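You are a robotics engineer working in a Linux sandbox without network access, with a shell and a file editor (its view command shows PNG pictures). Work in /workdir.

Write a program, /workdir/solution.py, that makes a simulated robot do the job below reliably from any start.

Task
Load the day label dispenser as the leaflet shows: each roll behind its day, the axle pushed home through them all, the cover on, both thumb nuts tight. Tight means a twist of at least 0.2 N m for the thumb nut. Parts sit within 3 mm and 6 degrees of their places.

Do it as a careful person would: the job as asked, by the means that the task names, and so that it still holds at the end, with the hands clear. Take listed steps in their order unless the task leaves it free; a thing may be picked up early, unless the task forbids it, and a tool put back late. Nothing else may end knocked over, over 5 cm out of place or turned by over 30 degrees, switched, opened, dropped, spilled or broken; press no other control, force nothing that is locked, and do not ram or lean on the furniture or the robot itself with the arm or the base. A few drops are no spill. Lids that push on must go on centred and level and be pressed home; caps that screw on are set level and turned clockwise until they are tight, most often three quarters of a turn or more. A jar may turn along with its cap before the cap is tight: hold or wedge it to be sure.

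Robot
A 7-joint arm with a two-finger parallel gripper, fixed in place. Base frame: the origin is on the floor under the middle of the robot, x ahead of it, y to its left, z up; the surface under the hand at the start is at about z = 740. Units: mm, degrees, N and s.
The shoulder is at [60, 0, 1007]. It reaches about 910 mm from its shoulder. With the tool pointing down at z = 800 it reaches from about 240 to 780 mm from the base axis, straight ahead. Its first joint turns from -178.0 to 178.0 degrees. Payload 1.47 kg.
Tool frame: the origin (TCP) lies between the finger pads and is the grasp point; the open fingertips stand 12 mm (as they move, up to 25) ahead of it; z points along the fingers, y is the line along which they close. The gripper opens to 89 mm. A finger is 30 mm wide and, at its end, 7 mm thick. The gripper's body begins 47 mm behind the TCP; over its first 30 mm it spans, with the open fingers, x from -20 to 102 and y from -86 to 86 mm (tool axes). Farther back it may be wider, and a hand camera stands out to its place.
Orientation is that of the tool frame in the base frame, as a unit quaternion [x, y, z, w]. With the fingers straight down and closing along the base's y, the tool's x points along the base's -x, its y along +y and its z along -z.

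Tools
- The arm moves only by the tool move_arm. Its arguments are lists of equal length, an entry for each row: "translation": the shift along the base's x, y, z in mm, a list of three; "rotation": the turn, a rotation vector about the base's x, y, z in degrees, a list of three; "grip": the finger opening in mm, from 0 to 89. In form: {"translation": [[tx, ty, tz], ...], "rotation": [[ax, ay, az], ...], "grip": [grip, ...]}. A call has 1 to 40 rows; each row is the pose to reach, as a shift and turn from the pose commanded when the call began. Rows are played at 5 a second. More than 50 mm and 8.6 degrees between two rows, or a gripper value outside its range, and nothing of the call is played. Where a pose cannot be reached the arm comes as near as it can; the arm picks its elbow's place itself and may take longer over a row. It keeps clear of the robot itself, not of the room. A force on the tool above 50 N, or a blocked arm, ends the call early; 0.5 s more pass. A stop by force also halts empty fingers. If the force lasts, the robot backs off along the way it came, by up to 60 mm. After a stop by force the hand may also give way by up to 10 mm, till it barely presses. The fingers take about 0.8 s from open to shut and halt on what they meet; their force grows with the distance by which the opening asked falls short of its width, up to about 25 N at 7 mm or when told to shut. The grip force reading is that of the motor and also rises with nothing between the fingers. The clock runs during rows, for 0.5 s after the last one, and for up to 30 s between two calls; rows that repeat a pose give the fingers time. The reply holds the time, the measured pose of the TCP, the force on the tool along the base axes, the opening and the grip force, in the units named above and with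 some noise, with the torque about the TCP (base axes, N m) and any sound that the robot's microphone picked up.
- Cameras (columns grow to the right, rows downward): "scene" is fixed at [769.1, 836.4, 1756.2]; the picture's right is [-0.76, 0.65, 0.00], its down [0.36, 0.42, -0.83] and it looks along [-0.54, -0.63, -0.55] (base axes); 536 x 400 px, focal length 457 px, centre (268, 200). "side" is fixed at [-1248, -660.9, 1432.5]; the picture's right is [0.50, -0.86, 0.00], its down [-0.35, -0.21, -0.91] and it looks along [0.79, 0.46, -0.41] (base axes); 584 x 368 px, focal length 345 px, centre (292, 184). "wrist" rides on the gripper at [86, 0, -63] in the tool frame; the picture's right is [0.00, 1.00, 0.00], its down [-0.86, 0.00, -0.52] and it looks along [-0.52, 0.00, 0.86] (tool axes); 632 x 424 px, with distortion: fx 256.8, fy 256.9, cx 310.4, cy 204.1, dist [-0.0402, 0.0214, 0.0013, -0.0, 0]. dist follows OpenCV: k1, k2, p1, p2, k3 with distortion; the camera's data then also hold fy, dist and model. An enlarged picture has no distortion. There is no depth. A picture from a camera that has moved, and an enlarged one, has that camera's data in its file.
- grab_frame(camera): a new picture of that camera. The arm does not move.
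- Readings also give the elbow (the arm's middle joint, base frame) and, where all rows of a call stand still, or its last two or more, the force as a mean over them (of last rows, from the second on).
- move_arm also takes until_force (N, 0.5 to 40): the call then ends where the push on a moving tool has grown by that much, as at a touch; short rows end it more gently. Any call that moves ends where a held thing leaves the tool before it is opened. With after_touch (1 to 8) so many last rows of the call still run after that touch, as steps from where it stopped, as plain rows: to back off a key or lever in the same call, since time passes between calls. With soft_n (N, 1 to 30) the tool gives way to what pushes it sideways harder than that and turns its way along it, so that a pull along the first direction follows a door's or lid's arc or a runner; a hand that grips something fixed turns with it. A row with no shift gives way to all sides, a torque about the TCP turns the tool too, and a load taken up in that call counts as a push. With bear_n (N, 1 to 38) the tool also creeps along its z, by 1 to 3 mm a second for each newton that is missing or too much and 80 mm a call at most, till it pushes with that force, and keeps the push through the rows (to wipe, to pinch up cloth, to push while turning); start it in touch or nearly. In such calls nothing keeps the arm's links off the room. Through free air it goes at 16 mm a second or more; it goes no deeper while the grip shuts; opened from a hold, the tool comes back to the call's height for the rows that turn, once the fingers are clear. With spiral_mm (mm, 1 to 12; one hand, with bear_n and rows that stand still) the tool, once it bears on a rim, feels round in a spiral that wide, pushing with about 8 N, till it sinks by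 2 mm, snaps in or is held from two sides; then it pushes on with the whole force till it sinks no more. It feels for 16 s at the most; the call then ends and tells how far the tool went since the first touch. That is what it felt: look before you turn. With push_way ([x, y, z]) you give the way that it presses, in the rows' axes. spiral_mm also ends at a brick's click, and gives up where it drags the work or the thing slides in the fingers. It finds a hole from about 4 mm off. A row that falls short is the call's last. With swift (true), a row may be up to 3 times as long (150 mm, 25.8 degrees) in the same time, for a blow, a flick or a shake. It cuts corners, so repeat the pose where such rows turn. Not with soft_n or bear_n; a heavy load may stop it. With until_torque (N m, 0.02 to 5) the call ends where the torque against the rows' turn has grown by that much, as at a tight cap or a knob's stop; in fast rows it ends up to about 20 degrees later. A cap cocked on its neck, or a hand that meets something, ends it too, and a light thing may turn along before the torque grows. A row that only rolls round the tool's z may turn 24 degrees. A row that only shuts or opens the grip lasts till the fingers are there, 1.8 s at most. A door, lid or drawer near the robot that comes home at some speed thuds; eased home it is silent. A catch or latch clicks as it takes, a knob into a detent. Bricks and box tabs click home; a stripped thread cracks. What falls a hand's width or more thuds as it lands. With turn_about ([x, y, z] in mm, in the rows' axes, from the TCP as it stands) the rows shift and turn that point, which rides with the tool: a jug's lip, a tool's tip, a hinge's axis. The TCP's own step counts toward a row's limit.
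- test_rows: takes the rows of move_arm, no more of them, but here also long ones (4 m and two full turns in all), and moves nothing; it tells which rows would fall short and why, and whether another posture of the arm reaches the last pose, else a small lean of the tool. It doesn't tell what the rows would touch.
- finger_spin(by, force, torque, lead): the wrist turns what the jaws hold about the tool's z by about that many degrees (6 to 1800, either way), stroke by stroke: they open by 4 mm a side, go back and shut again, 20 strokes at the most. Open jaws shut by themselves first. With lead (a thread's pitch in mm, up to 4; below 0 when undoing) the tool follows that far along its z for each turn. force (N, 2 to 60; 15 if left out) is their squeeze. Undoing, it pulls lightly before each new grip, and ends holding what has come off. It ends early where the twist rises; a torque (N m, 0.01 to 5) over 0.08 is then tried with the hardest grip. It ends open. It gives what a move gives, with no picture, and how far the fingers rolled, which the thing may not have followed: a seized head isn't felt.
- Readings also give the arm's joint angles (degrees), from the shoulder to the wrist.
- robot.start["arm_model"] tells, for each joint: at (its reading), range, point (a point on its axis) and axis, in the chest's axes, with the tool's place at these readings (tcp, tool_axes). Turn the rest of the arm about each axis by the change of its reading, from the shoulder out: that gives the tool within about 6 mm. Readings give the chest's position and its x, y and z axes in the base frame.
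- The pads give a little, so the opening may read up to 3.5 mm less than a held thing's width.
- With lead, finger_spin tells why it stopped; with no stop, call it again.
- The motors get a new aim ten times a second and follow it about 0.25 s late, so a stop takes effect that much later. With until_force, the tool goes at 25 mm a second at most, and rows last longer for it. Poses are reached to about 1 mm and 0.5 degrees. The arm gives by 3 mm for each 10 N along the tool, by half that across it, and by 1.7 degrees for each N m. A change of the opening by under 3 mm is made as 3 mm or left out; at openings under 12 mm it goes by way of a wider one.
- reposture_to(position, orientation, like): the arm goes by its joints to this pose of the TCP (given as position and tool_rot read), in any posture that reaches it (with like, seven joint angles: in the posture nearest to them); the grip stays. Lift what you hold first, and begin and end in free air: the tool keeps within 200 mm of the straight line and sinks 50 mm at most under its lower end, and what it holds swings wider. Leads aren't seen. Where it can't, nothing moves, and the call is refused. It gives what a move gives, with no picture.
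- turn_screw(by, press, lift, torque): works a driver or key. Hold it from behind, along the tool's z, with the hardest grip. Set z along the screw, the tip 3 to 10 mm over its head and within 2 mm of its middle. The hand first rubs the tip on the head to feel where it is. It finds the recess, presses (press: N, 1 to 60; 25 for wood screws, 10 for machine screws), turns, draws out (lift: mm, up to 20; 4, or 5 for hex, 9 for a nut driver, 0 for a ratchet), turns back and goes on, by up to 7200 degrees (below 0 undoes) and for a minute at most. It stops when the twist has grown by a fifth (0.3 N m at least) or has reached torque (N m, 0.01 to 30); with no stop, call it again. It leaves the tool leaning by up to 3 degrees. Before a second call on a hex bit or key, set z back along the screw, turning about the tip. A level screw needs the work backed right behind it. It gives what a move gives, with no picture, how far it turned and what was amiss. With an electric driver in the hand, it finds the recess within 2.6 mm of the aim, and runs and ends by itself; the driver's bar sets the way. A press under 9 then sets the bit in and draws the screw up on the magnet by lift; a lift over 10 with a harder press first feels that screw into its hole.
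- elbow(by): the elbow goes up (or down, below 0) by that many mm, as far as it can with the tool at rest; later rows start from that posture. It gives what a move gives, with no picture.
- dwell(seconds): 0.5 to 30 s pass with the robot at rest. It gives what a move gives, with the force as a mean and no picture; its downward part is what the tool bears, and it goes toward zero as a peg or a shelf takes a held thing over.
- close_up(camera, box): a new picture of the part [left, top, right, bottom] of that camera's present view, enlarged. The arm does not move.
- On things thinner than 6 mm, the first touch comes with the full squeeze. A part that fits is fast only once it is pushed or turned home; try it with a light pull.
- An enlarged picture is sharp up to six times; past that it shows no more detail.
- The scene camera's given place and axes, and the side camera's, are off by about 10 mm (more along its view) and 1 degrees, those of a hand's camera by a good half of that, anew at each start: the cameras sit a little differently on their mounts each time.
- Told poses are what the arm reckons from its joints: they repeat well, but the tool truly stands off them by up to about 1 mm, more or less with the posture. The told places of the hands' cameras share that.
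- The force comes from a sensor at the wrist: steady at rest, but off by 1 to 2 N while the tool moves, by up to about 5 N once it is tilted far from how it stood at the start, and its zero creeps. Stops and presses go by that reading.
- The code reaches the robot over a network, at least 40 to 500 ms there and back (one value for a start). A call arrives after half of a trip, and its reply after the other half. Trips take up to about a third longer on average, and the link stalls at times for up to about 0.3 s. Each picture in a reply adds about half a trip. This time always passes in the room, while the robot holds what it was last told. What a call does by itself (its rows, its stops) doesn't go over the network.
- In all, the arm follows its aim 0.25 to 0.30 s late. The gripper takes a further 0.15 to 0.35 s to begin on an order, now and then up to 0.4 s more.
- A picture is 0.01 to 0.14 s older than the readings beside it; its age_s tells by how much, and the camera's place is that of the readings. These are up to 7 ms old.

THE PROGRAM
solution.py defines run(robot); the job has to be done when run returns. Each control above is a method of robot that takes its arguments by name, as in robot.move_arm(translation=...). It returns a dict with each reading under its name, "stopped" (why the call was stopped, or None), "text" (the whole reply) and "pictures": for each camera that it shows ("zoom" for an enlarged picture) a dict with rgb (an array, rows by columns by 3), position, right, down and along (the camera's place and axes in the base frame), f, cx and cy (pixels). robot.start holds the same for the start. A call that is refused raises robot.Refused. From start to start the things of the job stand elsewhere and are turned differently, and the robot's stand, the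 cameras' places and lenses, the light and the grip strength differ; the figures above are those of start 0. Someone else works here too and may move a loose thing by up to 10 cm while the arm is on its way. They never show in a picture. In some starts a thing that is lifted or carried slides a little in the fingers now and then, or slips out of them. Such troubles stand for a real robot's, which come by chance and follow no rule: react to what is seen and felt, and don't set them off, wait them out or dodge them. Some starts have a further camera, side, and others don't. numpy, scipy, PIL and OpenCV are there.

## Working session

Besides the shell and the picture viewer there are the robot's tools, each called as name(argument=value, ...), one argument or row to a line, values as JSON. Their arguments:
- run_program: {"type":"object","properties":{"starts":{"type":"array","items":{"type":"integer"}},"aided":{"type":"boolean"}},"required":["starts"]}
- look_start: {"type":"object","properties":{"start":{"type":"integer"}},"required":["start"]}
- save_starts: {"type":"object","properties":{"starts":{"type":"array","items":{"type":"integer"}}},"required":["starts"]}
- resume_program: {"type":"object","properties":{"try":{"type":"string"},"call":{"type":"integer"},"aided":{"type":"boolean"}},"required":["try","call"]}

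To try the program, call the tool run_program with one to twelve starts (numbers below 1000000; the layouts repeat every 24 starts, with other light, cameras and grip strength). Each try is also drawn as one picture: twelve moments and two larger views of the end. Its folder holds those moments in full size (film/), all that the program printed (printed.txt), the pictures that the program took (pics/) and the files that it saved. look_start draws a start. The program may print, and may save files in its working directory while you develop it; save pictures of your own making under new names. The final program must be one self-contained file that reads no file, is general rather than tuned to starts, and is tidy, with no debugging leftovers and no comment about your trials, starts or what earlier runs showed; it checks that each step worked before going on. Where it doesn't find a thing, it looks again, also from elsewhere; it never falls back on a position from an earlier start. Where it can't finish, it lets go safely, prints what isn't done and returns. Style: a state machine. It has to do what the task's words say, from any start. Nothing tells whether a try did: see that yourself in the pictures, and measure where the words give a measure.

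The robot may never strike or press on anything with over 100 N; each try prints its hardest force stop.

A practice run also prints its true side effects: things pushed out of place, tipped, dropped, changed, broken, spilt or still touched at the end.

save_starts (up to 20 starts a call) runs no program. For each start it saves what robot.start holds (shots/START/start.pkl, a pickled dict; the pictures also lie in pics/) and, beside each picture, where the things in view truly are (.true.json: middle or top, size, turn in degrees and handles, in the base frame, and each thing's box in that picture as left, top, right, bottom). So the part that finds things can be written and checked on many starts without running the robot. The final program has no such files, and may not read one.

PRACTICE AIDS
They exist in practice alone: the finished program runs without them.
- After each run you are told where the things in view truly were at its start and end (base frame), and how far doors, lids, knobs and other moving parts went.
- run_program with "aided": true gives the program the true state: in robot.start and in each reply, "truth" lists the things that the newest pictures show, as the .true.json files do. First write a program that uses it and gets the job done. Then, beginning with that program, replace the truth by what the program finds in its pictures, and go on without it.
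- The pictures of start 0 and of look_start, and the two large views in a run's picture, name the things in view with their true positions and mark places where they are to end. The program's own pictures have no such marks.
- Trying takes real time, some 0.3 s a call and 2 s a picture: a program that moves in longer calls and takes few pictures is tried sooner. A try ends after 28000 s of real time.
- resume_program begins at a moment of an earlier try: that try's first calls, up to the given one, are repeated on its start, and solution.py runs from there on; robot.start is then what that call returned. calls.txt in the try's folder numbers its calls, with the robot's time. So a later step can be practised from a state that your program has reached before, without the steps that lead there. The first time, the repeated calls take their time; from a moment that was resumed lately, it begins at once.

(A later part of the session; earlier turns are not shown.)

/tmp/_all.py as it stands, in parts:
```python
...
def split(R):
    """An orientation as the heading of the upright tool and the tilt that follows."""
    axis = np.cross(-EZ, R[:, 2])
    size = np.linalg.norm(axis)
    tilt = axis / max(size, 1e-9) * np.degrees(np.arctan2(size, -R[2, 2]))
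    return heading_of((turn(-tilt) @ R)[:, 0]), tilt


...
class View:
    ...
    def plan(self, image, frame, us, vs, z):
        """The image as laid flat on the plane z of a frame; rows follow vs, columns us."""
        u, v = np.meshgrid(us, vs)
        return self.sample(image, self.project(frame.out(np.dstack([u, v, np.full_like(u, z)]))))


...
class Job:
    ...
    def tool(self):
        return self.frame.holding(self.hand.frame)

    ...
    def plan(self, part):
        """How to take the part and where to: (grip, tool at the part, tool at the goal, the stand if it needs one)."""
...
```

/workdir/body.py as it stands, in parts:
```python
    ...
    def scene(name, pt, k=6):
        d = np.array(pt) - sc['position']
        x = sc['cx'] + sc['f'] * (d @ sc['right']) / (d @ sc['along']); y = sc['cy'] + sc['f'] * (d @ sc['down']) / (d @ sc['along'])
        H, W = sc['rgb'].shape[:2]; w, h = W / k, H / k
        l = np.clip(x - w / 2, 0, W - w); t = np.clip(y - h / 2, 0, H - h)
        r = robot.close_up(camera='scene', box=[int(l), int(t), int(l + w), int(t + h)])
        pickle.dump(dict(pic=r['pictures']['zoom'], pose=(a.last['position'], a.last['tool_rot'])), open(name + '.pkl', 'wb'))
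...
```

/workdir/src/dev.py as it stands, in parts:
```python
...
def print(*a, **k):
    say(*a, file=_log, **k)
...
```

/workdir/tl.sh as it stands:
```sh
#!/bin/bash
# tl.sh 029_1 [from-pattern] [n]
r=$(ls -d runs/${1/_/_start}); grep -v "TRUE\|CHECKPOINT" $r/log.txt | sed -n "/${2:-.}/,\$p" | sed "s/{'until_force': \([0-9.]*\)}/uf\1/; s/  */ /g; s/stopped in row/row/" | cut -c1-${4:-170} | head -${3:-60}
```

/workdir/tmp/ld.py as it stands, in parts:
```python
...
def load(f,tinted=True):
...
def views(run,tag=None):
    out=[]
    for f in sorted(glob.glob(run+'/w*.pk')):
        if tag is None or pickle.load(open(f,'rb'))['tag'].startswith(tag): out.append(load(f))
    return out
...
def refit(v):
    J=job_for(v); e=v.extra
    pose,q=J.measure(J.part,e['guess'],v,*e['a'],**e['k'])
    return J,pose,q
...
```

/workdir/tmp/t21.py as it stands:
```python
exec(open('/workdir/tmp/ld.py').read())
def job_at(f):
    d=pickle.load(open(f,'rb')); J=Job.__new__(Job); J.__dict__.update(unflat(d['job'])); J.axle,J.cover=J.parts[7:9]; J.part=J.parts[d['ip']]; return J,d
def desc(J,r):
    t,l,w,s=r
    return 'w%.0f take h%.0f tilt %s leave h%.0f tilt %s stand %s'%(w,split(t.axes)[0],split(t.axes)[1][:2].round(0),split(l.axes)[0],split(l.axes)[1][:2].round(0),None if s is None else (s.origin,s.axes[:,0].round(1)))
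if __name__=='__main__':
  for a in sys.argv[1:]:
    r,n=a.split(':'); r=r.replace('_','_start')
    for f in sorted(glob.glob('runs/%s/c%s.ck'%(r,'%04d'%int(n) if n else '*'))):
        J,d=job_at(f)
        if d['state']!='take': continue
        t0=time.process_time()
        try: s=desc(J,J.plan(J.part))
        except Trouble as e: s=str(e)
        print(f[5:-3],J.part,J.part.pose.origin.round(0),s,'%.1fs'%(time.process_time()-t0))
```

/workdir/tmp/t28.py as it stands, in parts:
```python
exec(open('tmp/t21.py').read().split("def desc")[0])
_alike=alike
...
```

```bash
cd /workdir; cat src/b_view.py; cat src/dev.py src/m.py src/md.py
```

```text
class View:
    """An enlarged picture of the hand camera, with the camera's corrected place."""

    def __init__(self, picture, tool, opening, mount, within=WORLD, tint=None):
        self.rgb = picture['rgb']
        self.f = float(picture['f'])
        self.centre = np.array([picture['cx'], picture['cy']], float) - 0.5
        left, _, right = np.linalg.svd(np.column_stack([picture[k] for k in ('right', 'down', 'along')]))
        self.told = within.holding(Frame(picture['position'], left @ right))
        self.tool, self.opening = within.holding(tool), opening
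        self.remount(mount)
        self.free = self.clear_of_fingers(1.2 if mount.origin.any() else 7.0)
        smooth = cv2.GaussianBlur(self.rgb.astype(np.float32), (0, 0), 0.8)
        self.white = white_of(smooth, self.free) if tint is None else tint
        self.colour = (smooth / self.white).astype(np.float32)
        self.hue, self.sat, self.val = cv2.split(cv2.cvtColor(self.colour, cv2.COLOR_RGB2HSV))

    def remount(self, mount):
        self.camera = self.told.carry(mount)

    def project(self, points, camera=None):
        q = (camera or self.camera).into(points)
        return q[..., :2] / np.maximum(q[..., 2:], 1.0) * self.f + self.centre

    def rays(self, pixels):
        q = (np.asarray(pixels, float) - self.centre) / self.f
        return unit(np.concatenate([q, np.ones_like(q[..., :1])], -1) @ self.camera.axes.T)

    def on_level(self, pixels, z):
        """Where the pixels' rays meet the level plane at height z."""
        rays = self.rays(pixels)
        return self.camera.origin + rays * (z - self.camera.origin[2]) / np.minimum(rays[..., 2:], -1e-3)

    def scale_at(self, point):
        """Pixels to the millimetre at a point."""
        return self.f / max(self.camera.into(point)[2], 1.0)

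    def outline(self, points):
        """The mask of the convex outline of a set of points."""
        mask = np.zeros(self.rgb.shape[:2], np.uint8)
        pixels = np.clip(self.project(points), -4000, 4000)
        cv2.fillConvexPoly(mask, cv2.convexHull(np.round(pixels * 4).astype(np.int32)), 1, shift=2)
        return mask.astype(bool)

    def clear_of_fingers(self, margin):
        tip, inner = tip_ahead(self.opening), self.opening / 2.0
        blocks = [((-20, 20), (-52, 52), (-75, -47))]
        for s in (-1, 1):
            blocks.append(((-15, 15), (s * inner, s * (inner + 7)), (tip - 42, tip)))
            blocks.append(((-8, 8), (s * inner, s * (inner + 13)), (tip - 42, tip - 8)))
            blocks.append(((-15, 15), (s * min(inner - 2, 14), s * (inner + 42)), (tip - 80, tip - 56)))
            blocks.append(((-15, 15), (s * (inner - 3), s * (inner + 24)), (tip - 58, tip - 38)))
        free = np.ones(self.rgb.shape[:2], bool)
        for spans in blocks:
            free &= ~self.outline(self.tool.out(corners(*[(min(a) - margin, max(a) + margin) for a in spans])))
        return free

    def sample(self, image, pixels):
        """The image at the pixels (rows by columns by 2); NaN where it does not show the scene."""
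        pixels = np.clip(pixels, -10, 5000).astype(np.float32)
        x, y = pixels[..., 0], pixels[..., 1]
        values = cv2.remap(image.astype(np.float32), x, y, cv2.INTER_LINEAR)
        seen = cv2.remap(self.free.astype(np.float32), x, y, cv2.INTER_LINEAR) > 0.99
        values[~seen] = np.nan
        return values

    def hued(self, middle, width):
        return bell(wrap(self.hue - middle), 0.0, width)

    def plan(self, image, frame, us, vs, z):
        """The image as laid flat on the plane z of a frame; rows follow vs, columns us."""
        u, v = np.meshgrid(us, vs)
        return self.sample(image, self.project(frame.out(np.dstack([u, v, np.full_like(u, z)]))))


def corners(xs, ys, zs):
    return np.array([(x, y, z) for x in xs for y in ys for z in zs], float)


def bell(x, middle, width):
    return np.exp(-0.5 * ((x - middle) / width) ** 2)


def ramp(x, low, high):
    return np.clip((x - low) / (high - low), 0.0, 1.0)


def white_of(rgb, free):
    """The colour of a picture's bright neutral surfaces, which is mostly the table's."""
    top, low = rgb.max(2), rgb.min(2)
    plain = free & (top - low < 0.22 * top) & (top < 253)
    if plain.sum() < 500:
        return np.full(3, 230.0)
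    plain &= top >= np.percentile(top[plain], 60)
    return np.median(rgb[plain], axis=0)


HUES = {'blue': (220, 16), 'yellow': (55, 10), 'red': (358, 9), 'green': (135, 18), 'orange': (27, 9)}


def label_maps(view):
    """How much each pixel looks like each of the brightly coloured day labels."""
    return {name: view.hued(*hue) * ramp(view.sat, 0.1, 0.3) for name, hue in HUES.items()}


def find_strip(view, centre, half, headings, res):
    """Searches around `centre` for the row of day labels: (score, the dispenser's frame)."""
    ground = flat_frame(centre, 0.0)
    steps = np.arange(-half, half + res / 2, res)
    size = max(3, int(14 / res) | 1)
    maps = {}
    for name, image in label_maps(view).items():
        flat = np.nan_to_num(view.plan(image, ground, steps, steps, BASE_TOP))
        maps[name] = np.log(cv2.blur(flat, (size, size)) + 0.03)
    best = (-np.inf, None)
    for heading in headings:
        total = 0.0
        for name, image in maps.items():
            dx, dy, _ = BAY_U[DAYS.index(name)] * level(heading) / res
            total = total + cv2.warpAffine(image, np.array([[1, 0, -dx], [0, 1, -dy]]), image.shape[::-1],
                                           borderValue=np.log(0.03))
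        total = cv2.GaussianBlur(total, (0, 0), 2.5 / res)
        row, col = np.unravel_index(total.argmax(), total.shape)
        if total[row, col] > best[0]:
            origin = ground.out([steps[col], steps[row], 0.0]) - LABEL_V * level(heading + 90)
            best = (total[row, col], flat_frame(origin, heading))
    return float(np.exp(best[0] / len(maps))), best[1]


def steps_along(profiles, offsets, span):
    """For each row of profiles, where it rises most steeply and by how much."""
    slope = np.nan_to_num(profiles[:, 2 * span:] - profiles[:, :-2 * span], nan=-1e3)
    peak = np.clip(slope.argmax(1), 1, slope.shape[1] - 2)
    rows = np.arange(len(slope))
    before, at, after = (slope[rows, peak + k] for k in (-1, 0, 1))
    fine = np.clip(0.5 * (after - before) / np.maximum(2 * at - before - after, 1e-6), -1, 1)
    inside = (at >= before) & (at >= after) & (np.minimum(before, after) > -1e3)
    return offsets[peak + span] + fine * (offsets[1] - offsets[0]), np.where(inside, at, 0.0)


def sightings(view, frame, points, normals, found, good):
    """Packs what a view shows of the labels: their points and normals, the pixel normals and the pixels found."""
    good = good & ~behind_walls(frame.into(view.camera.origin), points)
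    pixels = view.project(frame.out(found))
    tangent = unit(view.project(frame.out(found + np.cross(EZ, normals))) - pixels)
    across = tangent[:, ::-1] * [1, -1] / view.scale_at(frame.out([0, LABEL_V, BASE_TOP]))
    return points[good], normals[good], across[good], pixels[good]


def label_middles(view, frame, reach):
    """Measures the middles of the brightly coloured labels."""
    points, found, good = [], [], []
    us, vs = (np.arange(-half - reach, half + reach, 0.5) for half in LABEL_HALF)
    for name, image in label_maps(view).items():
        middle = np.array([BAY_U[DAYS.index(name)], LABEL_V, LABEL_Z])
        flat = np.nan_to_num(view.plan(image, frame, middle[0] + us, middle[1] + vs, LABEL_Z))
        flat = cv2.GaussianBlur(cv2.blur(flat, (55, 39), borderType=cv2.BORDER_CONSTANT), (0, 0), 4.0)
        row, col = np.unravel_index(flat.argmax(), flat.shape)
        points += [middle] * 2
        found += [middle + [us[col], vs[row], 0.0]] * 2
        good += [flat[row, col] > 0.25] * 2
    return sightings(view, frame, np.array(points), np.tile([EX, EY], (len(HUES), 1)), np.array(found), np.array(good))


def label_edges(view, frame, reach):
    """Measures the borders of all labels."""
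    points, normals = [], []
    for u in BAY_U:
        for s in (-1, 1):
            for k in np.linspace(-0.75, 0.75, 5):
                points += [(u + s * LABEL_HALF[0], LABEL_V + k * LABEL_HALF[1], LABEL_Z),
                           (u + k * LABEL_HALF[0], LABEL_V + s * LABEL_HALF[1], LABEL_Z)]
                normals += [s * EX, s * EY]
    points, normals = np.array(points), np.array(normals)
    offsets = np.arange(-reach - 0.6, reach + 0.65, 0.1)
    darkest = cv2.GaussianBlur(view.rgb.min(2).astype(np.float32), (0, 0), 0.7)
    profiles = view.sample(darkest, view.project(frame.out(points[:, None] + offsets[:, None] * normals[:, None])))
    offset, strength = steps_along(profiles, offsets, 5)
    good = (strength > 18) & np.isfinite(profiles).all(1)
    return sightings(view, frame, points, normals, points + offset[:, None] * normals, good)


def behind_walls(eye, points, margin=4.0):
    """Which of the points (dispenser frame) an end wall hides from the eye."""
    k = np.linspace(0.03, 0.6, 40)[:, None, None]
    u, v, z = np.abs(points + k * (eye - points)).transpose(2, 0, 1)
    return ((u > WALL_IN - margin) & (u < WALL_OUT + margin) & (v < WALL_HALF + margin)
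            & (z < WALL_TOP + margin)).any(0)


def calibrate(views, guesses):
    """Fits the camera's mount and the dispenser's frame to the label borders in all views.

    Also gives the share of the borders found, and how far any one view had to be shifted.
    """
    start = guesses[0]

    def unpack(x):
        return (Frame(x[:3], turn(x[3:6])), flat_frame(start.origin + x[6:9], start.heading + x[9]),
                x[11:].reshape(-1, 3))

    def misfit(x):
        mount, frame, wobble = unpack(x)
        parts = []
        for view, (points, normals, across, pixels), off in zip(views, edges, wobble):
            seen = view.project(frame.out(points + x[10] * normals) + off, view.told.carry(mount))
            parts.append(((seen - pixels) * across).sum(1))
        return np.concatenate(parts)

    def beliefs(x):
        return np.concatenate([x[:6] / MOUNT_SPREAD, [start.origin[2] + x[8] - TABLE_NOMINAL, x[10] / 0.2], x[11:] / shake])

    x = np.zeros(11 + 3 * len(views))
    for measure, reach, noise, shake in ((label_middles, 20.0, 1.0, 0.3), (label_edges, 2.2, 0.4, 0.7),
                                         (label_edges, 1.2, 0.25, 0.3), (label_edges, 1.0, 0.2, 0.2)):
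        edges = [measure(view, guess, reach) for view, guess in zip(views, guesses)]
        root = 1.0
        for _ in range(4):
            x = least_squares(lambda x: np.append(root * misfit(x) / noise, beliefs(x)), x, x_scale='jac', max_nfev=6).x
            root = 1.0 / np.hypot(1.0, misfit(x) / noise)
        mount, frame, wobble = unpack(x)
        for view in views:
            view.remount(mount)
        guesses = [frame.moved(off) for off in wobble]
    gaps = np.abs(misfit(x))
    return mount, frame, float(np.sum(gaps < 0.3)) / (20 * len(DAYS) * len(views)), float(np.abs(wobble).max())


class Eye:
    """The hand camera."""

    def __init__(self, robot, hand):
        self.robot, self.hand = robot, hand
        self.mount, self.within, self.tint = WORLD, WORLD, None
        picture = robot.start['pictures']['wrist']
        self.size = np.array(picture['rgb'].shape[1::-1], float)
        self.f, self.centre = picture['f'], np.array([picture['cx'], picture['cy']])
        self.in_tool = hand.frame.holding(View(picture, hand.frame, hand.width, self.mount).told)

    def look(self, points=None):
        """A picture, enlarged to the given points if there are any."""
        low, high = np.zeros(2), self.size
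        if points is not None:
            q = self.hand.frame.carry(self.in_tool).carry(self.mount).into(self.within.out(points))
            q = q[:, :2] / np.maximum(q[:, 2:], 1.0)
            pixels = np.clip(q * (1 - 0.02 * np.minimum((q ** 2).sum(1), 1.5))[:, None] * self.f + self.centre, 0, self.size)
            part = np.clip((np.ptp(pixels, axis=0) / self.size).max(), 1 / 6.0, 1.0)
            low = np.clip((pixels.min(0) + pixels.max(0) - part * self.size) / 2, 0, (1 - part) * self.size)
            high = low + part * self.size
        reply = self.robot.close_up(camera='wrist', box=[int(k) for k in (*low, *high)])
        return View(reply['pictures']['zoom'], self.hand.frame, self.hand.width, self.mount, self.within, self.tint)


def viewpoint(target, distance, R, off_axis=0.0):
    """The TCP that shows the target at this distance, `off_axis` degrees clear of the picture's middle."""
    return target - R @ (LENS + distance * turn(off_axis * EY) @ LENS_ALONG)


# ---- development only ----
import pickle, time, traceback, sys, os, glob, builtins
np.set_printoptions(precision=2, suppress=True, linewidth=160)
_log = open('log.txt', 'w', buffering=1)
say = builtins.print
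def print(*a, **k):
    say(*a, file=_log, **k)
class Spy:
    def __init__(s, robot):
        s._r = robot; s.start = robot.start; s.Refused = robot.Refused; s.truth = {}; s.n = 0; s.t = 0; s.last = robot.start; s.verbose = True
        s.take(robot.start)
    def take(s, r):
        nuts = 0
        for t in r.get('truth') or []:
            k = t['name']
            if k == 'thumb nut':
                k = k + str(nuts); nuts += 1
            s.truth[k] = t
        s.fresh = r.get('truth')
        if 't' in r: s.t = r['t']; s.last = r
    def __getattr__(s, k):
        f = getattr(s._r, k)
        def call(**kw):
            r = f(**kw); s.n += 1; s.take(r)
            if 'elbow' in r and k not in ('close_up', 'grab_frame'):
                W = np.array(r['position']) - 247 * Rotation.from_quat(r['tool_rot']).as_matrix()[:, 2] - SHOULDER; E = np.array(r['elbow']) - SHOULDER
                A = axis_frame([0, 0, 0], W).into(E); sw = np.degrees(np.arctan2(A[1], A[2]))
                if k == 'elbow' or abs(sw - getattr(s, '_sw', 0) if '_sw' in s.__dict__ else sw) > 20: print('   SWIVEL %d %.0f' % (s.n, sw), r['joint angles']); s._sw = sw
            if k not in ('close_up', 'grab_frame', 'test_rows'):
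                extra = {a: b for a, b in r.items() if a not in ('stopped', 'text', 't', 'position', 'tool_rot', 'force', 'moment', 'grip_width', 'grip_force', 'joint angles', 'elbow', "joints allow a turn about the tool's z of", 'chest position', 'chest axes', 'truth', 'pictures', 'mean force')}
                if s.verbose or extra or r['stopped']:
                    J = JOB[0]
                    p = np.array(r['position']); F = np.array(r.get('mean force', r['force'])); M = np.array(r['moment'])
                    if J and J.frame is not None: p = J.frame.into(p); F = F @ J.frame.axes; M = M @ J.frame.axes
                    o = {a: b for a, b in kw.items() if a not in ('translation', 'rotation', 'grip', 'push_way', 'position', 'orientation', 'like')}
                    print(f"   [{s.n} t={s.t}] {k if k != 'move_arm' else len(kw['grip'])} {o or ''} p={p.round(1)} F={F.round(1)} M={M} w={r['grip_width']} gf={r['grip_force']} j={[int(a) for a in r['joint angles']]}", (r['stopped'] or '').replace('the force on the tool changed by as much as was asked', 'TOUCH').split('; the commanded')[0], {a: b for a, b in extra.items() if not a.startswith('stop')} or '', 'SHORT' if 'out of reach' in r['text'] else '')
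            return r
        return call
JOB = [None]; TAG = ['']; EXTRA = [None]
_look = Eye.look
def look(self, points=None):
    v = _look(self, points)
    J = JOB[0]; v.n = self.robot.n; v.truth = self.robot.fresh
    fr = lambda f: None if f is None else (f.origin, f.axes)
    ok, jpg = cv2.imencode('.png', v.rgb[..., ::-1])
    pickle.dump(dict(png=jpg, f=v.f, centre=v.centre, told=fr(v.told), tool=fr(v.tool), opening=v.opening, mount=fr(self.mount), frame=fr(J.frame), truth=self.robot.fresh, tag=TAG[0], inD=True, tint=self.tint, extra=EXTRA[0], parts=flat(J.parts), within=fr(self.within)), open('w%04d.pk' % self.robot.n, 'wb'))
    return v
Eye.look = look
def truth_frame(th):
    red = np.array(th['red label roll']['centre']); br = np.array(th['brown label roll']['centre'])
    h = round(heading_of(br - red) / 45) * 45
    o = red + 374 * level(h) - 35 * level(h + 90); o[2] = 740
    return flat_frame(o, h)
def tell(J, *names):
    for t in J.robot.fresh or []:
        if any(n in t['name'] for n in names):
            print('   TRUE', t['name'], J.frame.into(t['centre']).round(1), 'yaw', round(wrap(t['yaw'] - J.frame.heading), 1), 'tilt', t['tilt'], t['foot_top_z'], ('pitch %.1f' % axle_pitch(t)) if 'axle' in t['name'] else '', {k: v for k, v in t.items() if k not in ('name', 'centre', 'size', 'yaw', 'tilt', 'foot_top_z')} or '')
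def peek(J, *names):
    """fresh truth of everything via the scene camera"""
    J.robot.grab_frame(camera='scene'); tell(J, *names)
def flat(o):
    if isinstance(o, Frame): return ('F', o.origin, o.axes)
    if isinstance(o, dict): return {k: flat(v) for k, v in o.items()}
    if isinstance(o, list): return [flat(v) for v in o]
    if type(o).__name__ == 'Part': return ('P', flat(dict(o.__dict__, bad_grips=[])))
    return o
def unflat(o):
    if isinstance(o, tuple) and len(o) == 3 and isinstance(o[0], str) and o[0] == 'F': return Frame(o[1], o[2])
    if isinstance(o, tuple) and len(o) == 2 and isinstance(o[0], str) and o[0] == 'P':
        p = Part.__new__(Part); p.__dict__.update(unflat(o[1])); return p
    if isinstance(o, dict): return {k: unflat(v) for k, v in o.items()}
    if isinstance(o, list): return [unflat(v) for v in o]
    return o
def checkpoint(J, state):
    J.hand.note(J.robot.move_arm(translation=[[0, 0, 0]], rotation=[[0, 0, 0]], grip=[J.hand.grip]))
    d = dict(ip=J.parts.index(J.part) if J.part else None, job=flat({k: v for k, v in J.__dict__.items() if k not in ('robot', 'hand', 'eye', 'setbacks', 'traces', 'grip')}), eye=flat({k: v for k, v in J.eye.__dict__.items() if k not in ('robot', 'hand')}),
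             aim=(J.hand.aim_p, J.hand.aim_R, J.hand.grip), n=J.robot.n, state=state, t=J.robot.t, p=J.hand.p, truth=J.robot.truth)
    pickle.dump(d, open('c%04d.ck' % J.robot.n, 'wb')); print('CHECKPOINT', state, J.robot.n, J.robot.t)
def make(robot):
    robot.start.setdefault('arm_model', pickle.load(open('/workdir/tmp/model0.pk', 'rb')))
    robot = Spy(robot)
    if robot.start['t'] < 1:
        J = Job(robot); JOB[0] = J; return J, 'locate'
    best = None
    for f in sorted(glob.glob('/workdir/runs/*/c*.ck'), reverse=True):
        d = pickle.load(open(f, 'rb'))
        e = abs(d['t'] - robot.start['t']) * 0.02 + np.abs(d['p'] - robot.start['position']).max()
        if best is None or e < best[0]: best = (e, f, d)
    e, f, d = best; say('resume from', f, e)
    J = Job.__new__(Job); JOB[0] = J; J.robot = robot; J.hand = Hand(robot); J.hand.aim_p, J.hand.aim_R, J.hand.grip = d['aim']
    J.eye = Eye.__new__(Eye); J.eye.__dict__.update(unflat(d['eye'])); J.eye.robot, J.eye.hand = robot, J.hand
    J.__dict__.update(unflat(d['job'])); J.axle, J.cover = J.parts[7:9]; J.setbacks = {}; J.traces = []; J.__dict__.setdefault('inspected', True); [(p.__dict__.setdefault('lost_at', None), p.__dict__.setdefault('bad_grips', []), p.__dict__.setdefault('missed_at', [])) for p in J.parts]; J.part = J.parts[d['ip']] if d['ip'] is not None else None; robot.n = d['n']; robot.truth = {**d['truth'], **robot.truth}
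    return J, d['state']
def axle_pitch(t):
    ext = t['foot_top_z'][1] - t['foot_top_z'][0]; tilt = np.radians(t['tilt'])
    ps = np.radians(np.arange(0, 30, 0.05)); r = np.arccos(np.clip(np.cos(tilt) / np.cos(ps), -1, 1))
    return np.degrees(ps[np.abs(262 * np.sin(ps) + 22 * np.cos(ps) * (np.abs(np.cos(r)) + np.sin(r)) - ext).argmin()])
_measure = Job.measure
def measure(self, part, guess, view, *a, **k):
    f = 'w%04d.pk' % view.n; d = pickle.load(open(f, 'rb')); d['tag'] = '%s %s' % (STATE[0], part)
    d['extra'] = flat(dict(kind=part.kind, name=part.name, guess=guess, a=list(a), k=k)); pickle.dump(d, open(f, 'wb'))
    pose, share = _measure(self, part, guess, view, *a, **k)
    key = {'roll': part.name + ' label', 'axle': 'axle', 'cover': 'cover', 'nut': 'thumb'}[part.kind]
    T = [t for t in self.robot.fresh or [] if key in t['name']]
    s = ''
    if T:
        t = min(T, key=lambda t: np.linalg.norm(self.frame.into(t['centre']) - pose.origin))
        s = 'err %s true yaw %.1f tilt %s' % ((pose.origin - self.frame.into(t['centre'])).round(1), wrap(t['yaw'] - self.frame.heading), t['tilt'])
    print('  MEASURE w%04d' % self.robot.n, part, 'q %.2f' % share, pose.origin.round(1), 'moved', (pose.origin - guess.origin).round(1), part.turn_onto(guess, pose).round(1), 'h %.1f z %.1f' % (pose.heading, np.degrees(np.arcsin(pose.axes[2, 0]))), s)
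    TAG[0] = STATE[0]; EXTRA[0] = None
    return pose, share
Job.measure = measure
STATE = ['']
def final(J):
    T = J.robot.truth
    if not all(p.done for p in J.parts) or 'clear cover' not in T: return
    J.go(J.vantage(np.array([-60.0, 0, 50]), 330.0, (0.2, 0.4, -1)), OPEN); J.eye.look(); T = J.robot.truth
    nuts = sorted((J.frame.into(t['centre']) for t in J.robot.fresh if 'thumb' in t['name']), key=lambda p: p[0])
    if len(nuts) < 2: print('FINAL nuts unseen'); return
    o = (nuts[0] + nuts[1]) / 2 - NUT_Z * EZ
    e = lambda k, p: J.frame.into(T[k]['centre']) - o - p.seat.origin
    rolls = np.array([e(p.name + ' label roll', p) for p in J.parts[:7]])
    print('FINAL rolls', np.abs(rolls).max(0).round(1), 'axle', e('axle rod', J.axle).round(1), 'cover', e('clear cover', J.cover).round(1))

_anyhow = fit_anyhow
def fit_anyhow(part, place, views, obstacles):
    J = JOB[0]; t0 = time.process_time(); pose, share = _anyhow(part, place, views, obstacles)
    pickle.dump(dict(ns=[v.n for v in views], place=flat(place), kind=part.kind, name=part.name), open('x%04d.ex' % J.robot.n, 'wb'))
    key = part.name + ' label' if part.kind == 'roll' else part.kind if part.kind != 'nut' else 'thumb'
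    T = [t for v in views for t in v.truth or [] if key in t['name']]; s = ''
    if T:
        t = min(T, key=lambda t: np.linalg.norm(J.frame.into(t['centre']) - pose.origin))
        s = 'err %s true yaw %.1f tilt %s' % ((pose.origin - J.frame.into(t['centre'])).round(1), wrap(t['yaw'] - J.frame.heading), t['tilt'])
    print('  EXAMINE', [v.n for v in views], part, 'q %.2f' % share, pose.origin.round(1), 'h %.0f tilt %.0f' % (pose.heading, np.degrees(np.arccos(pose.axes[2, 2 if part.kind == 'cover' else 0]))), s, '%.1fs' % (time.process_time() - t0))
    return pose, share
def run(robot):
    J, state = make(robot); robot = J.robot; troubles = 0
    while state != 'done':
        STATE[0] = TAG[0] = state
        robot.verbose = state not in ('locate', 'calibrate', 'survey', 'check', 'inspect')
        if state in ('take', 'push_axle', 'tighten', 'survey'): checkpoint(J, state)
        print('STATE', state, J.part, 't=%.0f' % robot.t)
        try:
            last, state = state, getattr(J, state)()
            if last == 'calibrate' and robot.truth:
                T = truth_frame(robot.truth)
                print('frame', T.into(J.frame.origin), wrap(J.frame.heading - T.heading))
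        except (Trouble, robot.Refused) as e:
            troubles += 1
            print('TROUBLE', state, J.part, e); say('T%d' % robot.n, state, str(e)[:70])
            peek(J, '')
            if troubles >= MAXT: break
            state = J.setback(e, 'recover') if state != 'give_up' else 'done'
        except Exception:
            print(traceback.format_exc()); say(traceback.format_exc()[-300:]); break
    say('end', state, 'calls', robot.n, 't', robot.t, [str(p) for p in J.parts if not p.done])
    print('END', state, 'calls', robot.n, 't', robot.t, [str(p) for p in J.parts if not p.done])
    peek(J, '')
    final(J)
MAXT = 12
# development: every part is dropped once on its way, to practise the recovery
DROPS = dict(roll=0, axle=3, cover=3, nut=2); PER_PART = 5
_travel = Hand.travel; dropped = []; RNG = [None]
def travel(self, legs, grip=None):
    J = JOB[0]
    if J.held is not None and STATE[0].startswith('fit') and dropped.count(str(J.part)) < DROPS[J.part.kind]:
        dropped.append(str(J.part)); J.setbacks[J.part] = -1; rows = sum(legs, [])
        k = int(RNG[0].integers(1, max(len(rows) - 1, 2))); rows = (rows + rows[-1:] * 3)[:k + 3]
        r = self.robot.move_arm(translation=[(p - self.aim_p).tolist() for p, _ in rows], rotation=[turn_between(self.aim_R, R).tolist() for _, R in rows],
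                                grip=[0.0] * (k - 1) + [min(self.width + 5.0, 89.0)] * 4)
        self.resync(r); self.robot.dwell(seconds=3); self.line(grip=0.0, rest=5)
        print('DROP', J.part, 'row', k, 'of', len(sum(legs, [])), J.frame.into(rows[k][0]).round(0), 'w', self.width)
        raise Trouble('dropped')
    return _travel(self, legs, grip)
Hand.travel = travel
def run(robot):
    J, state = make(robot); robot = J.robot
    RNG[0] = np.random.default_rng(int(np.asarray(robot.start['pictures']['wrist']['rgb']).sum()) if 'pictures' in robot.start and robot.start['pictures'] else 1)
    while state != 'done':
        STATE[0] = TAG[0] = state
        robot.verbose = state not in ('locate', 'calibrate', 'survey', 'check', 'inspect')
        if state in ('take', 'push_axle', 'tighten', 'survey'): checkpoint(J, state)
        print('STATE', state, J.part, 't=%.0f' % robot.t)
        try:
            if state == 'tighten': J.let_go(); J.part.done = True; state = 'choose'; continue
            if state == 'inspect': J.inspected = True; state = 'choose'; continue
            last, state = state, getattr(J, state)()
            if last == 'check' and J.part.done: print('PLACED', J.part, J.setbacks.get(J.part, 0))
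        except (Trouble, robot.Refused) as e:
            print('TROUBLE', state, J.part, e)
            peek(J, '' if str(e) == 'dropped' else 'xx')
            state = J.setback(e, 'recover') if state != 'give_up' else 'done'
            if J.part is None and J.setbacks[None] > 2: break
            if J.part is not None and J.setbacks[J.part] >= PER_PART and J.held is None:
                print('SKIPPED', J.part); say('skipped', J.part, robot.n); J.draw_up(); J.part.done = True; state = 'choose'
                if J.part.kind == 'cover' or J.part.pose is None and False: break
                if J.part.pose is None: J.part.pose = flat_frame([0, 900, 0], 0)
        except Exception:
            print(traceback.format_exc()); say(traceback.format_exc()[-300:]); break
    print('END', state, 'calls', robot.n, 't', robot.t, [str(p) for p in J.parts if not p.done])
    peek(J, '')
```

```bash
cd /workdir; grep -n "green" runs/048_start75/log.txt | cut -c1-220 | head -30; ./tl.sh 048_75 "STATE take green" 30 200
```

```text
14:  MEASURE w0029 green roll q 0.97 [-346.4  -51.5   30.1] moved [ 0.2 -0.6  0.1] [ 0.  -0.1  0.1] h 0.1 z 0.1 err [-0.9  0.1  0.2] true yaw -90.1 tilt 90
111:STATE take green roll t=209
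114:  MEASURE w0105 green roll q 0.98 [-346.5  -51.3   31.4] moved [-0.1  0.2  1.4] [-0.   0.2 -0.1] h -0.0 z -0.0 err [-1.   0.3  1.6] true yaw -90.1 tilt 90
115:  MEASURE w0105 green roll q 0.97 [-346.1  -51.3   30.1] moved [-0. -0.  0.] [0.  0.1 0. ] h -0.0 z -0.1 err [-0.7  0.3  0.2] true yaw -90.1 tilt 90
118:  MEASURE w0107 green roll q 0.96 [-345.4  -50.9   31.7] moved [0.7 0.3 1.6] [-0.  -0.1 -0. ] h -0.0 z -0.1 err [0.  0.6 1.8] true yaw -90.1 tilt 90
119:  MEASURE w0107 green roll q 0.95 [-346.6  -51.    30.1] moved [0.2 0.1 0. ] [ 0.  -0.   0.1] h 0.0 z -0.0 err [-1.1  0.5  0.2] true yaw -90.1 tilt 90
124:STATE fit_roll green roll t=240
126:  MEASURE w0113 green roll q 0.95 [-30.    0.8 130.6] moved [0.9 0.6 0.5] [-0. -0. -0.] h -0.1 z 0.3 err [-0.6  1.1 -0.2] true yaw 81.9 tilt 90
132:STATE check green roll t=258
133:  MEASURE w0120 green roll q 0.92 [-31.2  -1.2  46.1] moved [-0.2 -1.2  0.1] [ 0.   0.1 -0.1] h -0.1 z -0.1 err [-0.4  0.5  0.3] true yaw 89.9 tilt 90
134:STATE choose green roll t=261
182:  MEASURE w0162 green roll q 0.99 [-30.9  -0.8  46.1] moved [ 0.1 -0.8  0.1] [ 0.  -0.  -0.1] h -0.1 z 0.0 err [-0.1  0.8  0.3] true yaw 89.9 tilt 90
257:   TRUE green label roll [-30.8  -1.7  45.9] yaw 89.9 tilt 90 [758.0, 814.0]  
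489:   TRUE green label roll [-30.8  -1.7  45.9] yaw 89.9 tilt 90 [758.0, 814.0]  
STATE take green roll t=209
 SWIVEL 104 38 [-55.1, 62.1, -39.8, 53.3, 22.8, 64.5, 52.1]
 [104 t=219.3] 39 p=[-326.5 -52.3 113.8] F=[ 0.2 0.2 -0.1] M=[-0.03 0.04 0.03] w=81.6 gf=0.1 j=[-55, 62, -39, 53, 22, 64, 52] 
 MEASURE w0105 green roll q 0.98 [-346.5 -51.3 31.4] moved [-0.1 0.2 1.4] [-0. 0.2 -0.1] h -0.0 z -0.0 err [-1. 0.3 1.6] true yaw -90.1 tilt 90
 MEASURE w0105 green roll q 0.97 [-346.1 -51.3 30.1] moved [-0. -0. 0.] [0. 0.1 0. ] h -0.0 z -0.1 err [-0.7 0.3 0.2] true yaw -90.1 tilt 90
 SWIVEL 106 7 [-73.4, 54.6, -7.9, 56.3, 2.7, 60.7, -123.3]
 [106 t=229.0] 36 p=[-336.5 -44.3 113.9] F=[ 0.1 0.4 -0.4] M=[-0.03 0.07 0.01] w=81.6 gf=0.0 j=[-73, 54, -7, 56, 2, 60, -123] 
 MEASURE w0107 green roll q 0.96 [-345.4 -50.9 31.7] moved [0.7 0.3 1.6] [-0. -0.1 -0. ] h -0.0 z -0.1 err [0. 0.6 1.8] true yaw -90.1 tilt 90
 MEASURE w0107 green roll q 0.95 [-346.6 -51. 30.1] moved [0.2 0.1 0. ] [ 0. -0. 0.1] h 0.0 z -0.0 err [-1.1 0.5 0.2] true yaw -90.1 tilt 90
 [108 t=231.7] 4 p=[-340.2 -45.4 94.9] F=[ 0.2 0.2 -0.3] M=[-0.03 0.06 0.01] w=63.7 gf=0.1 j=[-73, 56, -7, 56, 2, 59, -123] 
 [109 t=235.1] 14 uf5.0 p=[-347.9 -51. 40. ] F=[ 0.4 -0. 0.3] M=[0.01 0.06 0.01] w=63.7 gf=0.0 j=[-74, 63, -7, 51, 2, 55, -123] 
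 [110 t=237.1] 4 p=[-347.8 -51.1 39.9] F=[ 0.5 -0. 0.4] M=[-0.01 0.08 0. ] w=51.5 gf=23.1 j=[-74, 63, -7, 52, 2, 55, -123] 
 [111 t=240.1] 6 uf15.0 p=[-347.4 -50.3 100.4] F=[-0.1 0.3 -0.3] M=[-0.04 -0.01 0.02] w=51.5 gf=22.9 j=[-74, 59, -7, 49, 2, 62, -123] 
STATE fit_roll green roll t=240
 [112 t=243.4] 14 p=[-31.7 0.2 140.4] F=[ 0.2 0.2 -0.6] M=[-0.07 0.03 0.01] w=51.5 gf=22.9 j=[-47, 23, -6, 101, -6, 54, -93] 
 MEASURE w0113 green roll q 0.95 [-30. 0.8 130.6] moved [0.9 0.6 0.5] [-0. -0. -0.] h -0.1 z 0.3 err [-0.6 1.1 -0.2] true yaw 81.9 tilt 90
 [114 t=244.6] 2 p=[-33.1 -0.7 139.4] F=[ 0. 0.4 -0.4] M=[-0.05 0.01 0.02] w=51.5 gf=21.9 j=[-47, 23, -6, 101, -6, 54, -94] 
 [115 t=251.6] 32 uf3.0 p=[-33.2 -0.5 60.7] F=[ 0.1 0.1 -0.6] M=[-0.01 0.02 0.01] w=51.5 gf=22.5 j=[-47, 30, -6, 104, -6, 44, -92] 
 [116 t=253.6] 8 uf3.0 p=[-33.3 -0.3 56. ] F=[ 0.4 -0.2 0.4] M=[0. 0.06 0.01] w=51.5 gf=22.3 j=[-47, 31, -6, 104, -6, 43, -92] row 7: TOUCH 
 [117 t=255.4] 4 p=[-33.3 -0.3 56. ] F=[ 0.3 -0. 0.3] M=[-0.01 0.06 0.01] w=63.7 gf=0.0 j=[-47, 31, -6, 104, -6, 43, -92] 
 [118 t=258.4] 6 uf10.0 p=[-33.1 -0.3 116. ] F=[-0.1 0.5 -0.1] M=[-0.07 0. 0.02] w=63.7 gf=0.1 j=[-47, 25, -6, 102, -6, 51, -93] 
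STATE check green roll t=258
 MEASURE w0120 green roll q 0.92 [-31.2 -1.2 46.1] moved [-0.2 -1.2 0.1] [ 0. 0.1 -0.1] h -0.1 z -0.1 err [-0.4 0.5 0.3] true yaw 89.9 tilt 90
STATE choose green roll t=261
 [121 t=262.0] 1 p=[-93.3 -5.9 157.5] F=[-0.3 0.2 -0.1] M=[-0.02 -0.04 0.02] w=63.7 gf=0.0 j=[-67, 34, 0, 80, 18, 75, -124] 
STATE take orange roll t=262
 [122 t=265.5] 9 p=[-262. 34.1 113.1] F=[ 0. 0.1 -0.4] M=[-0.03 0.04 0.01] w=81.6 gf=0.1 j=[-70, 36, -8, 86, 6, 58, -125] 
 MEASURE w0123 orange roll q 0.99 [-261.4 34.8 31.7] moved [0.8 0.2 1.6] [-0. -0.1 -0.2] h -0.1 z -0.1 err [0.5 0.2 1.8] true yaw -90.1 tilt 90
 MEASURE w0123 orange roll q 0.99 [-262.3 34.8 30.1] moved [0. 0. 0.] [-0. -0.1 0. ] h -0.1 z -0.1 err [-0.4 0.2 0.2] true yaw -90.1 tilt 90
 [124 t=267.5] 4 p=[-262.2 34.5 93.4] F=[-0.2 0.2 -0. ] M=[-0.01 -0.01 0.01] w=63.7 gf=0.0 j=[-70, 37, -8, 87, 6, 55, -125] 
```

```bash
cd /workdir; cat > tmp/t29.py <<'E'
exec(open('tmp/t21.py').read().split("def desc")[0])
_alike=alike
def noflip(kind):
    c,m=_alike(kind); return (c[:72],m[:72]) if kind=='roll' else (c,m)
for a in sys.argv[1:]:
    for v in views('runs/%s'%a.replace('_','_start'),'take'):
        if not v.extra or v.extra['kind']!='roll': continue
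        J,pose,q=refit(v); J.part.pose=pose; J.setbacks={}
        for p in J.parts: p.bad_grips=[]
        out=[]
        for alike in (_alike,noflip):
            try:
                g,t,l,s=J.plan(J.part); flip=(l.axes@g.tool.axes.T)[0,0]<0; tf=(t.axes@g.tool.axes.T)[:,0]@pose.axes[:,0]<0
                out.append('%s x%.0f z%s take %s %s leave %s %s stand %s'%('FLIP' if flip!=tf else '    ',g.tool.origin[0],g.tool.axes[:,2].round(2),t.axes[:,0].round(2),t.axes[:,2].round(2),l.axes[:,0].round(2),l.axes[:,2].round(2),None if s is None else s.origin))
            except Trouble as e: out.append(str(e))
        if out[0]!=out[1]: print(v.file[5:-3],J.part,J.part.pose.origin.round(0),'\n   ',out[0],'\n   ',out[1])
E
python3 tmp/t29.py 048_75 048_88 048_89 048_53
```

```text
048_start88/w0121 red roll [-419.   34.   15.] 
    FLIP x-23 z[ 0.71  0.   -0.71] take [ 0.71  0.28 -0.65] [-0.58 -0.28 -0.76] leave [0.71 0.   0.71] [ 0.71  0.   -0.71] stand None 
         x16 z[-0.5   0.   -0.87] take [-0.56 -0.12  0.82] [-0.8  -0.2  -0.57] leave [ 0.87  0.   -0.5 ] [-0.5   0.   -0.87] stand [-210.  -51.   30.]
```

```bash
cd /workdir; ls tmp/*.png | head -50; ls tmp | grep -i leaf; python3 - <<'E'
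import json
d=json.load(open(sorted(__import__('glob').glob('shots/0/pics/*scene.true.json')+__import__('glob').glob('shots/*/pics/*scene*.true.json'))[0]))
print(json.dumps(d)[:3000])
E
```

```text
tmp/a.png
tmp/b.png
tmp/c.png
tmp/m0.png
tmp/m1.png
tmp/m2.png
tmp/m3.png
{"time_s": 0.0, "things": [{"name": "blue label roll", "centre": [161.0, -646.0, 770.0], "size": [52.0, 52.0, 25.0], "yaw": -45.0, "tilt": 90, "foot_top_z": [742.0, 798.0], "box": [140, 193, 155, 207]}, {"name": "yellow label roll", "centre": [281.0, -647.0, 770.0], "size": [52.0, 52.0, 25.0], "yaw": -45.0, "tilt": 90, "foot_top_z": [742.0, 798.0], "box": [111, 204, 127, 218]}, {"name": "red label roll", "centre": [121.0, -685.0, 770.0], "size": [52.0, 52.0, 25.0], "yaw": -45.0, "tilt": 90, "foot_top_z": [742.0, 798.0], "box": [144, 186, 159, 199]}, {"name": "brown label roll", "centre": [240.0, -567.0, 770.0], "size": [52.0, 52.0, 25.0], "yaw": -45.0, "tilt": 90, "foot_top_z": [742.0, 798.0], "box": [130, 209, 146, 224]}, {"name": "green label roll", "centre": [202.0, -726.0, 770.0], "size": [52.0, 52.0, 25.0], "yaw": -45.0, "tilt": 90, "foot_top_z": [742.0, 798.0], "box": [121, 189, 136, 202]}, {"name": "orange label roll", "centre": [200.0, -606.0, 770.0], "size": [52.0, 52.0, 25.0], "yaw": -45.0, "tilt": 90, "foot_top_z": [742.0, 798.0], "box": [135, 201, 150, 215]}, {"name": "black label roll", "centre": [241.0, -687.0, 770.0], "size": [52.0, 52.0, 25.0], "yaw": -45.0, "tilt": 90, "foot_top_z": [742.0, 798.0], "box": [116, 196, 131, 210]}, {"name": "axle rod", "centre": [248.0, -314.0, 748.0], "size": [262.0, 22.0, 22.0], "yaw": -136.0, "tilt": 1, "foot_top_z": [734.0, 762.0], "box": [159, 229, 183, 281]}, {"name": "clear cover", "centre": [482.0, -518.0, 755.0], "size": [260.0, 56.0, 6.0], "yaw":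 -135.0, "tilt": 0, "foot_top_z": [752.0, 758.0], "box": [56, 229, 104, 279]}, {"name": "thumb nut", "centre": [139.0, -453.0, 748.0], "size": [27.0, 27.0, 16.0], "yaw": -171.0, "tilt": 0, "foot_top_z": [740.0, 756.0], "box": [174, 221, 181, 227]}, {"name": "thumb nut", "centre": [109.0, -600.0, 748.0], "size": [27.0, 27.0, 16.0], "yaw": 40.0, "tilt": 0, "foot_top_z": [740.0, 756.0], "box": [161, 202, 169, 208]}]}
```

```bash
cd /workdir; cat > tmp/t30.py <<'E'
exec(open('tmp/ld.py').read())
# find views that show the leaflet best
best=[]
for run in sorted(glob.glob('runs/04[0-8]_*'))+sorted(glob.glob('runs/00[1-5]_*')):
    for f in sorted(glob.glob(run+'/w*.pk'))[:3]:
        pass
E
ls runs | head -30; ls runs/001_start0/pics | head -30; ls pics | head
```

```text
003_start10
004_start10
005_start10
006_start0
006_start14
006_start4
007_start1
007_start11
007_start12
007_start13
007_start15
007_start2
007_start3
007_start5
007_start6
007_start7
007_start8
007_start9
008_start1
009_start1
010_start1
011_start1
012_start1
013_start1
014_start1
015_start1
016_start1
017_start1
018_start1
019_start1ls: cannot access 'runs/001_start0/pics': No such file or directory
```

```bash
cd /workdir; for r in 003_start10 004_start10 005_start10; do echo $r; ls runs/$r runs/$r/pics | head -40; done; ls -la pics
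```

```text
003_start10
runs/003_start10:
calls.txt
d0.pkl
d1.pkl
d2.pkl
d3.pkl
film
film.png
leaf0.pkl
leaf1.pkl
leafz0.pkl
leafz1.pkl
leafz2.pkl
leafz3.pkl
leafz4.pkl
leafz5.pkl
pics
printed.txt
solution.py

runs/003_start10/pics:
000_scene.json
000_scene.png
000_side.json
000_side.png
000_wrist.json
000_wrist.png
002_wrist.json
002_wrist.png
004_wrist.json
004_wrist.png
005_zoom.json
005_zoom.png
006_zoom.json
006_zoom.png
007_zoom.json
007_zoom.png
009_zoom.json
009_zoom.png
010_zoom.json
004_start10
runs/004_start10:
calls.txt
cams.pk
film
film.png
pics
printed.txt
solution.py
v00_c.pkl
v00_f.pkl
v00_m.pkl
v00_s.pkl
v01_c.pkl
v01_f.pkl
v01_m.pkl
v01_s.pkl
v02_c.pkl
v02_f.pkl
v02_m.pkl
v02_s.pkl
v03_c.pkl
v03_f.pkl
v03_m.pkl
v03_s.pkl
v04_c.pkl
v04_f.pkl
v04_m.pkl
v04_s.pkl
v05_c.pkl
v05_f.pkl
v05_m.pkl
v05_s.pkl
v06_c.pkl
v06_f.pkl
v06_m.pkl
v06_s.pkl
v07_c.pkl
v07_f.pkl
v07_m.pkl
v07_s.pkl
005_start10
runs/005_start10:
calls.txt
film
film.png
g0.pkl
g27.pkl
g60.pkl
g89.pkl
gside.pkl
pics
printed.txt
solution.py

runs/005_start10/pics:
000_scene.json
000_scene.png
000_side.json
000_side.png
000_wrist.json
000_wrist.png
007_zoom.json
007_zoom.png
009_zoom.json
009_zoom.png
012_zoom.json
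012_zoom.png
014_zoom.json
014_zoom.png
017_zoom.json
017_zoom.png
035_zoom.json
035_zoom.png
036_zoom.json
036_zoom.png
037_zoom.json
037_zoom.png
038_zoom.json
038_zoom.png
total 8
drwxr-xr-x  2 agent agent 4096 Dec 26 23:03 .
drwxr-xr-x 13 agent agent 4096 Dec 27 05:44 ..
```

```bash
cd /workdir; python3 - <<'E'
import cv2,glob,numpy as np
fs=sorted(glob.glob('runs/003_start10/pics/*zoom.png'))[:6]
print(fs)
ims=[cv2.resize(cv2.imread(f),(632,424)) for f in fs]
cv2.imwrite('tmp/a.png',np.vstack([np.hstack(ims[:3]),np.hstack(ims[3:6])]))
E
```

```text
['runs/003_start10/pics/005_zoom.png', 'runs/003_start10/pics/006_zoom.png', 'runs/003_start10/pics/007_zoom.png', 'runs/003_start10/pics/009_zoom.png', 'runs/003_start10/pics/010_zoom.png', 'runs/003_start10/pics/011_zoom.png']
```

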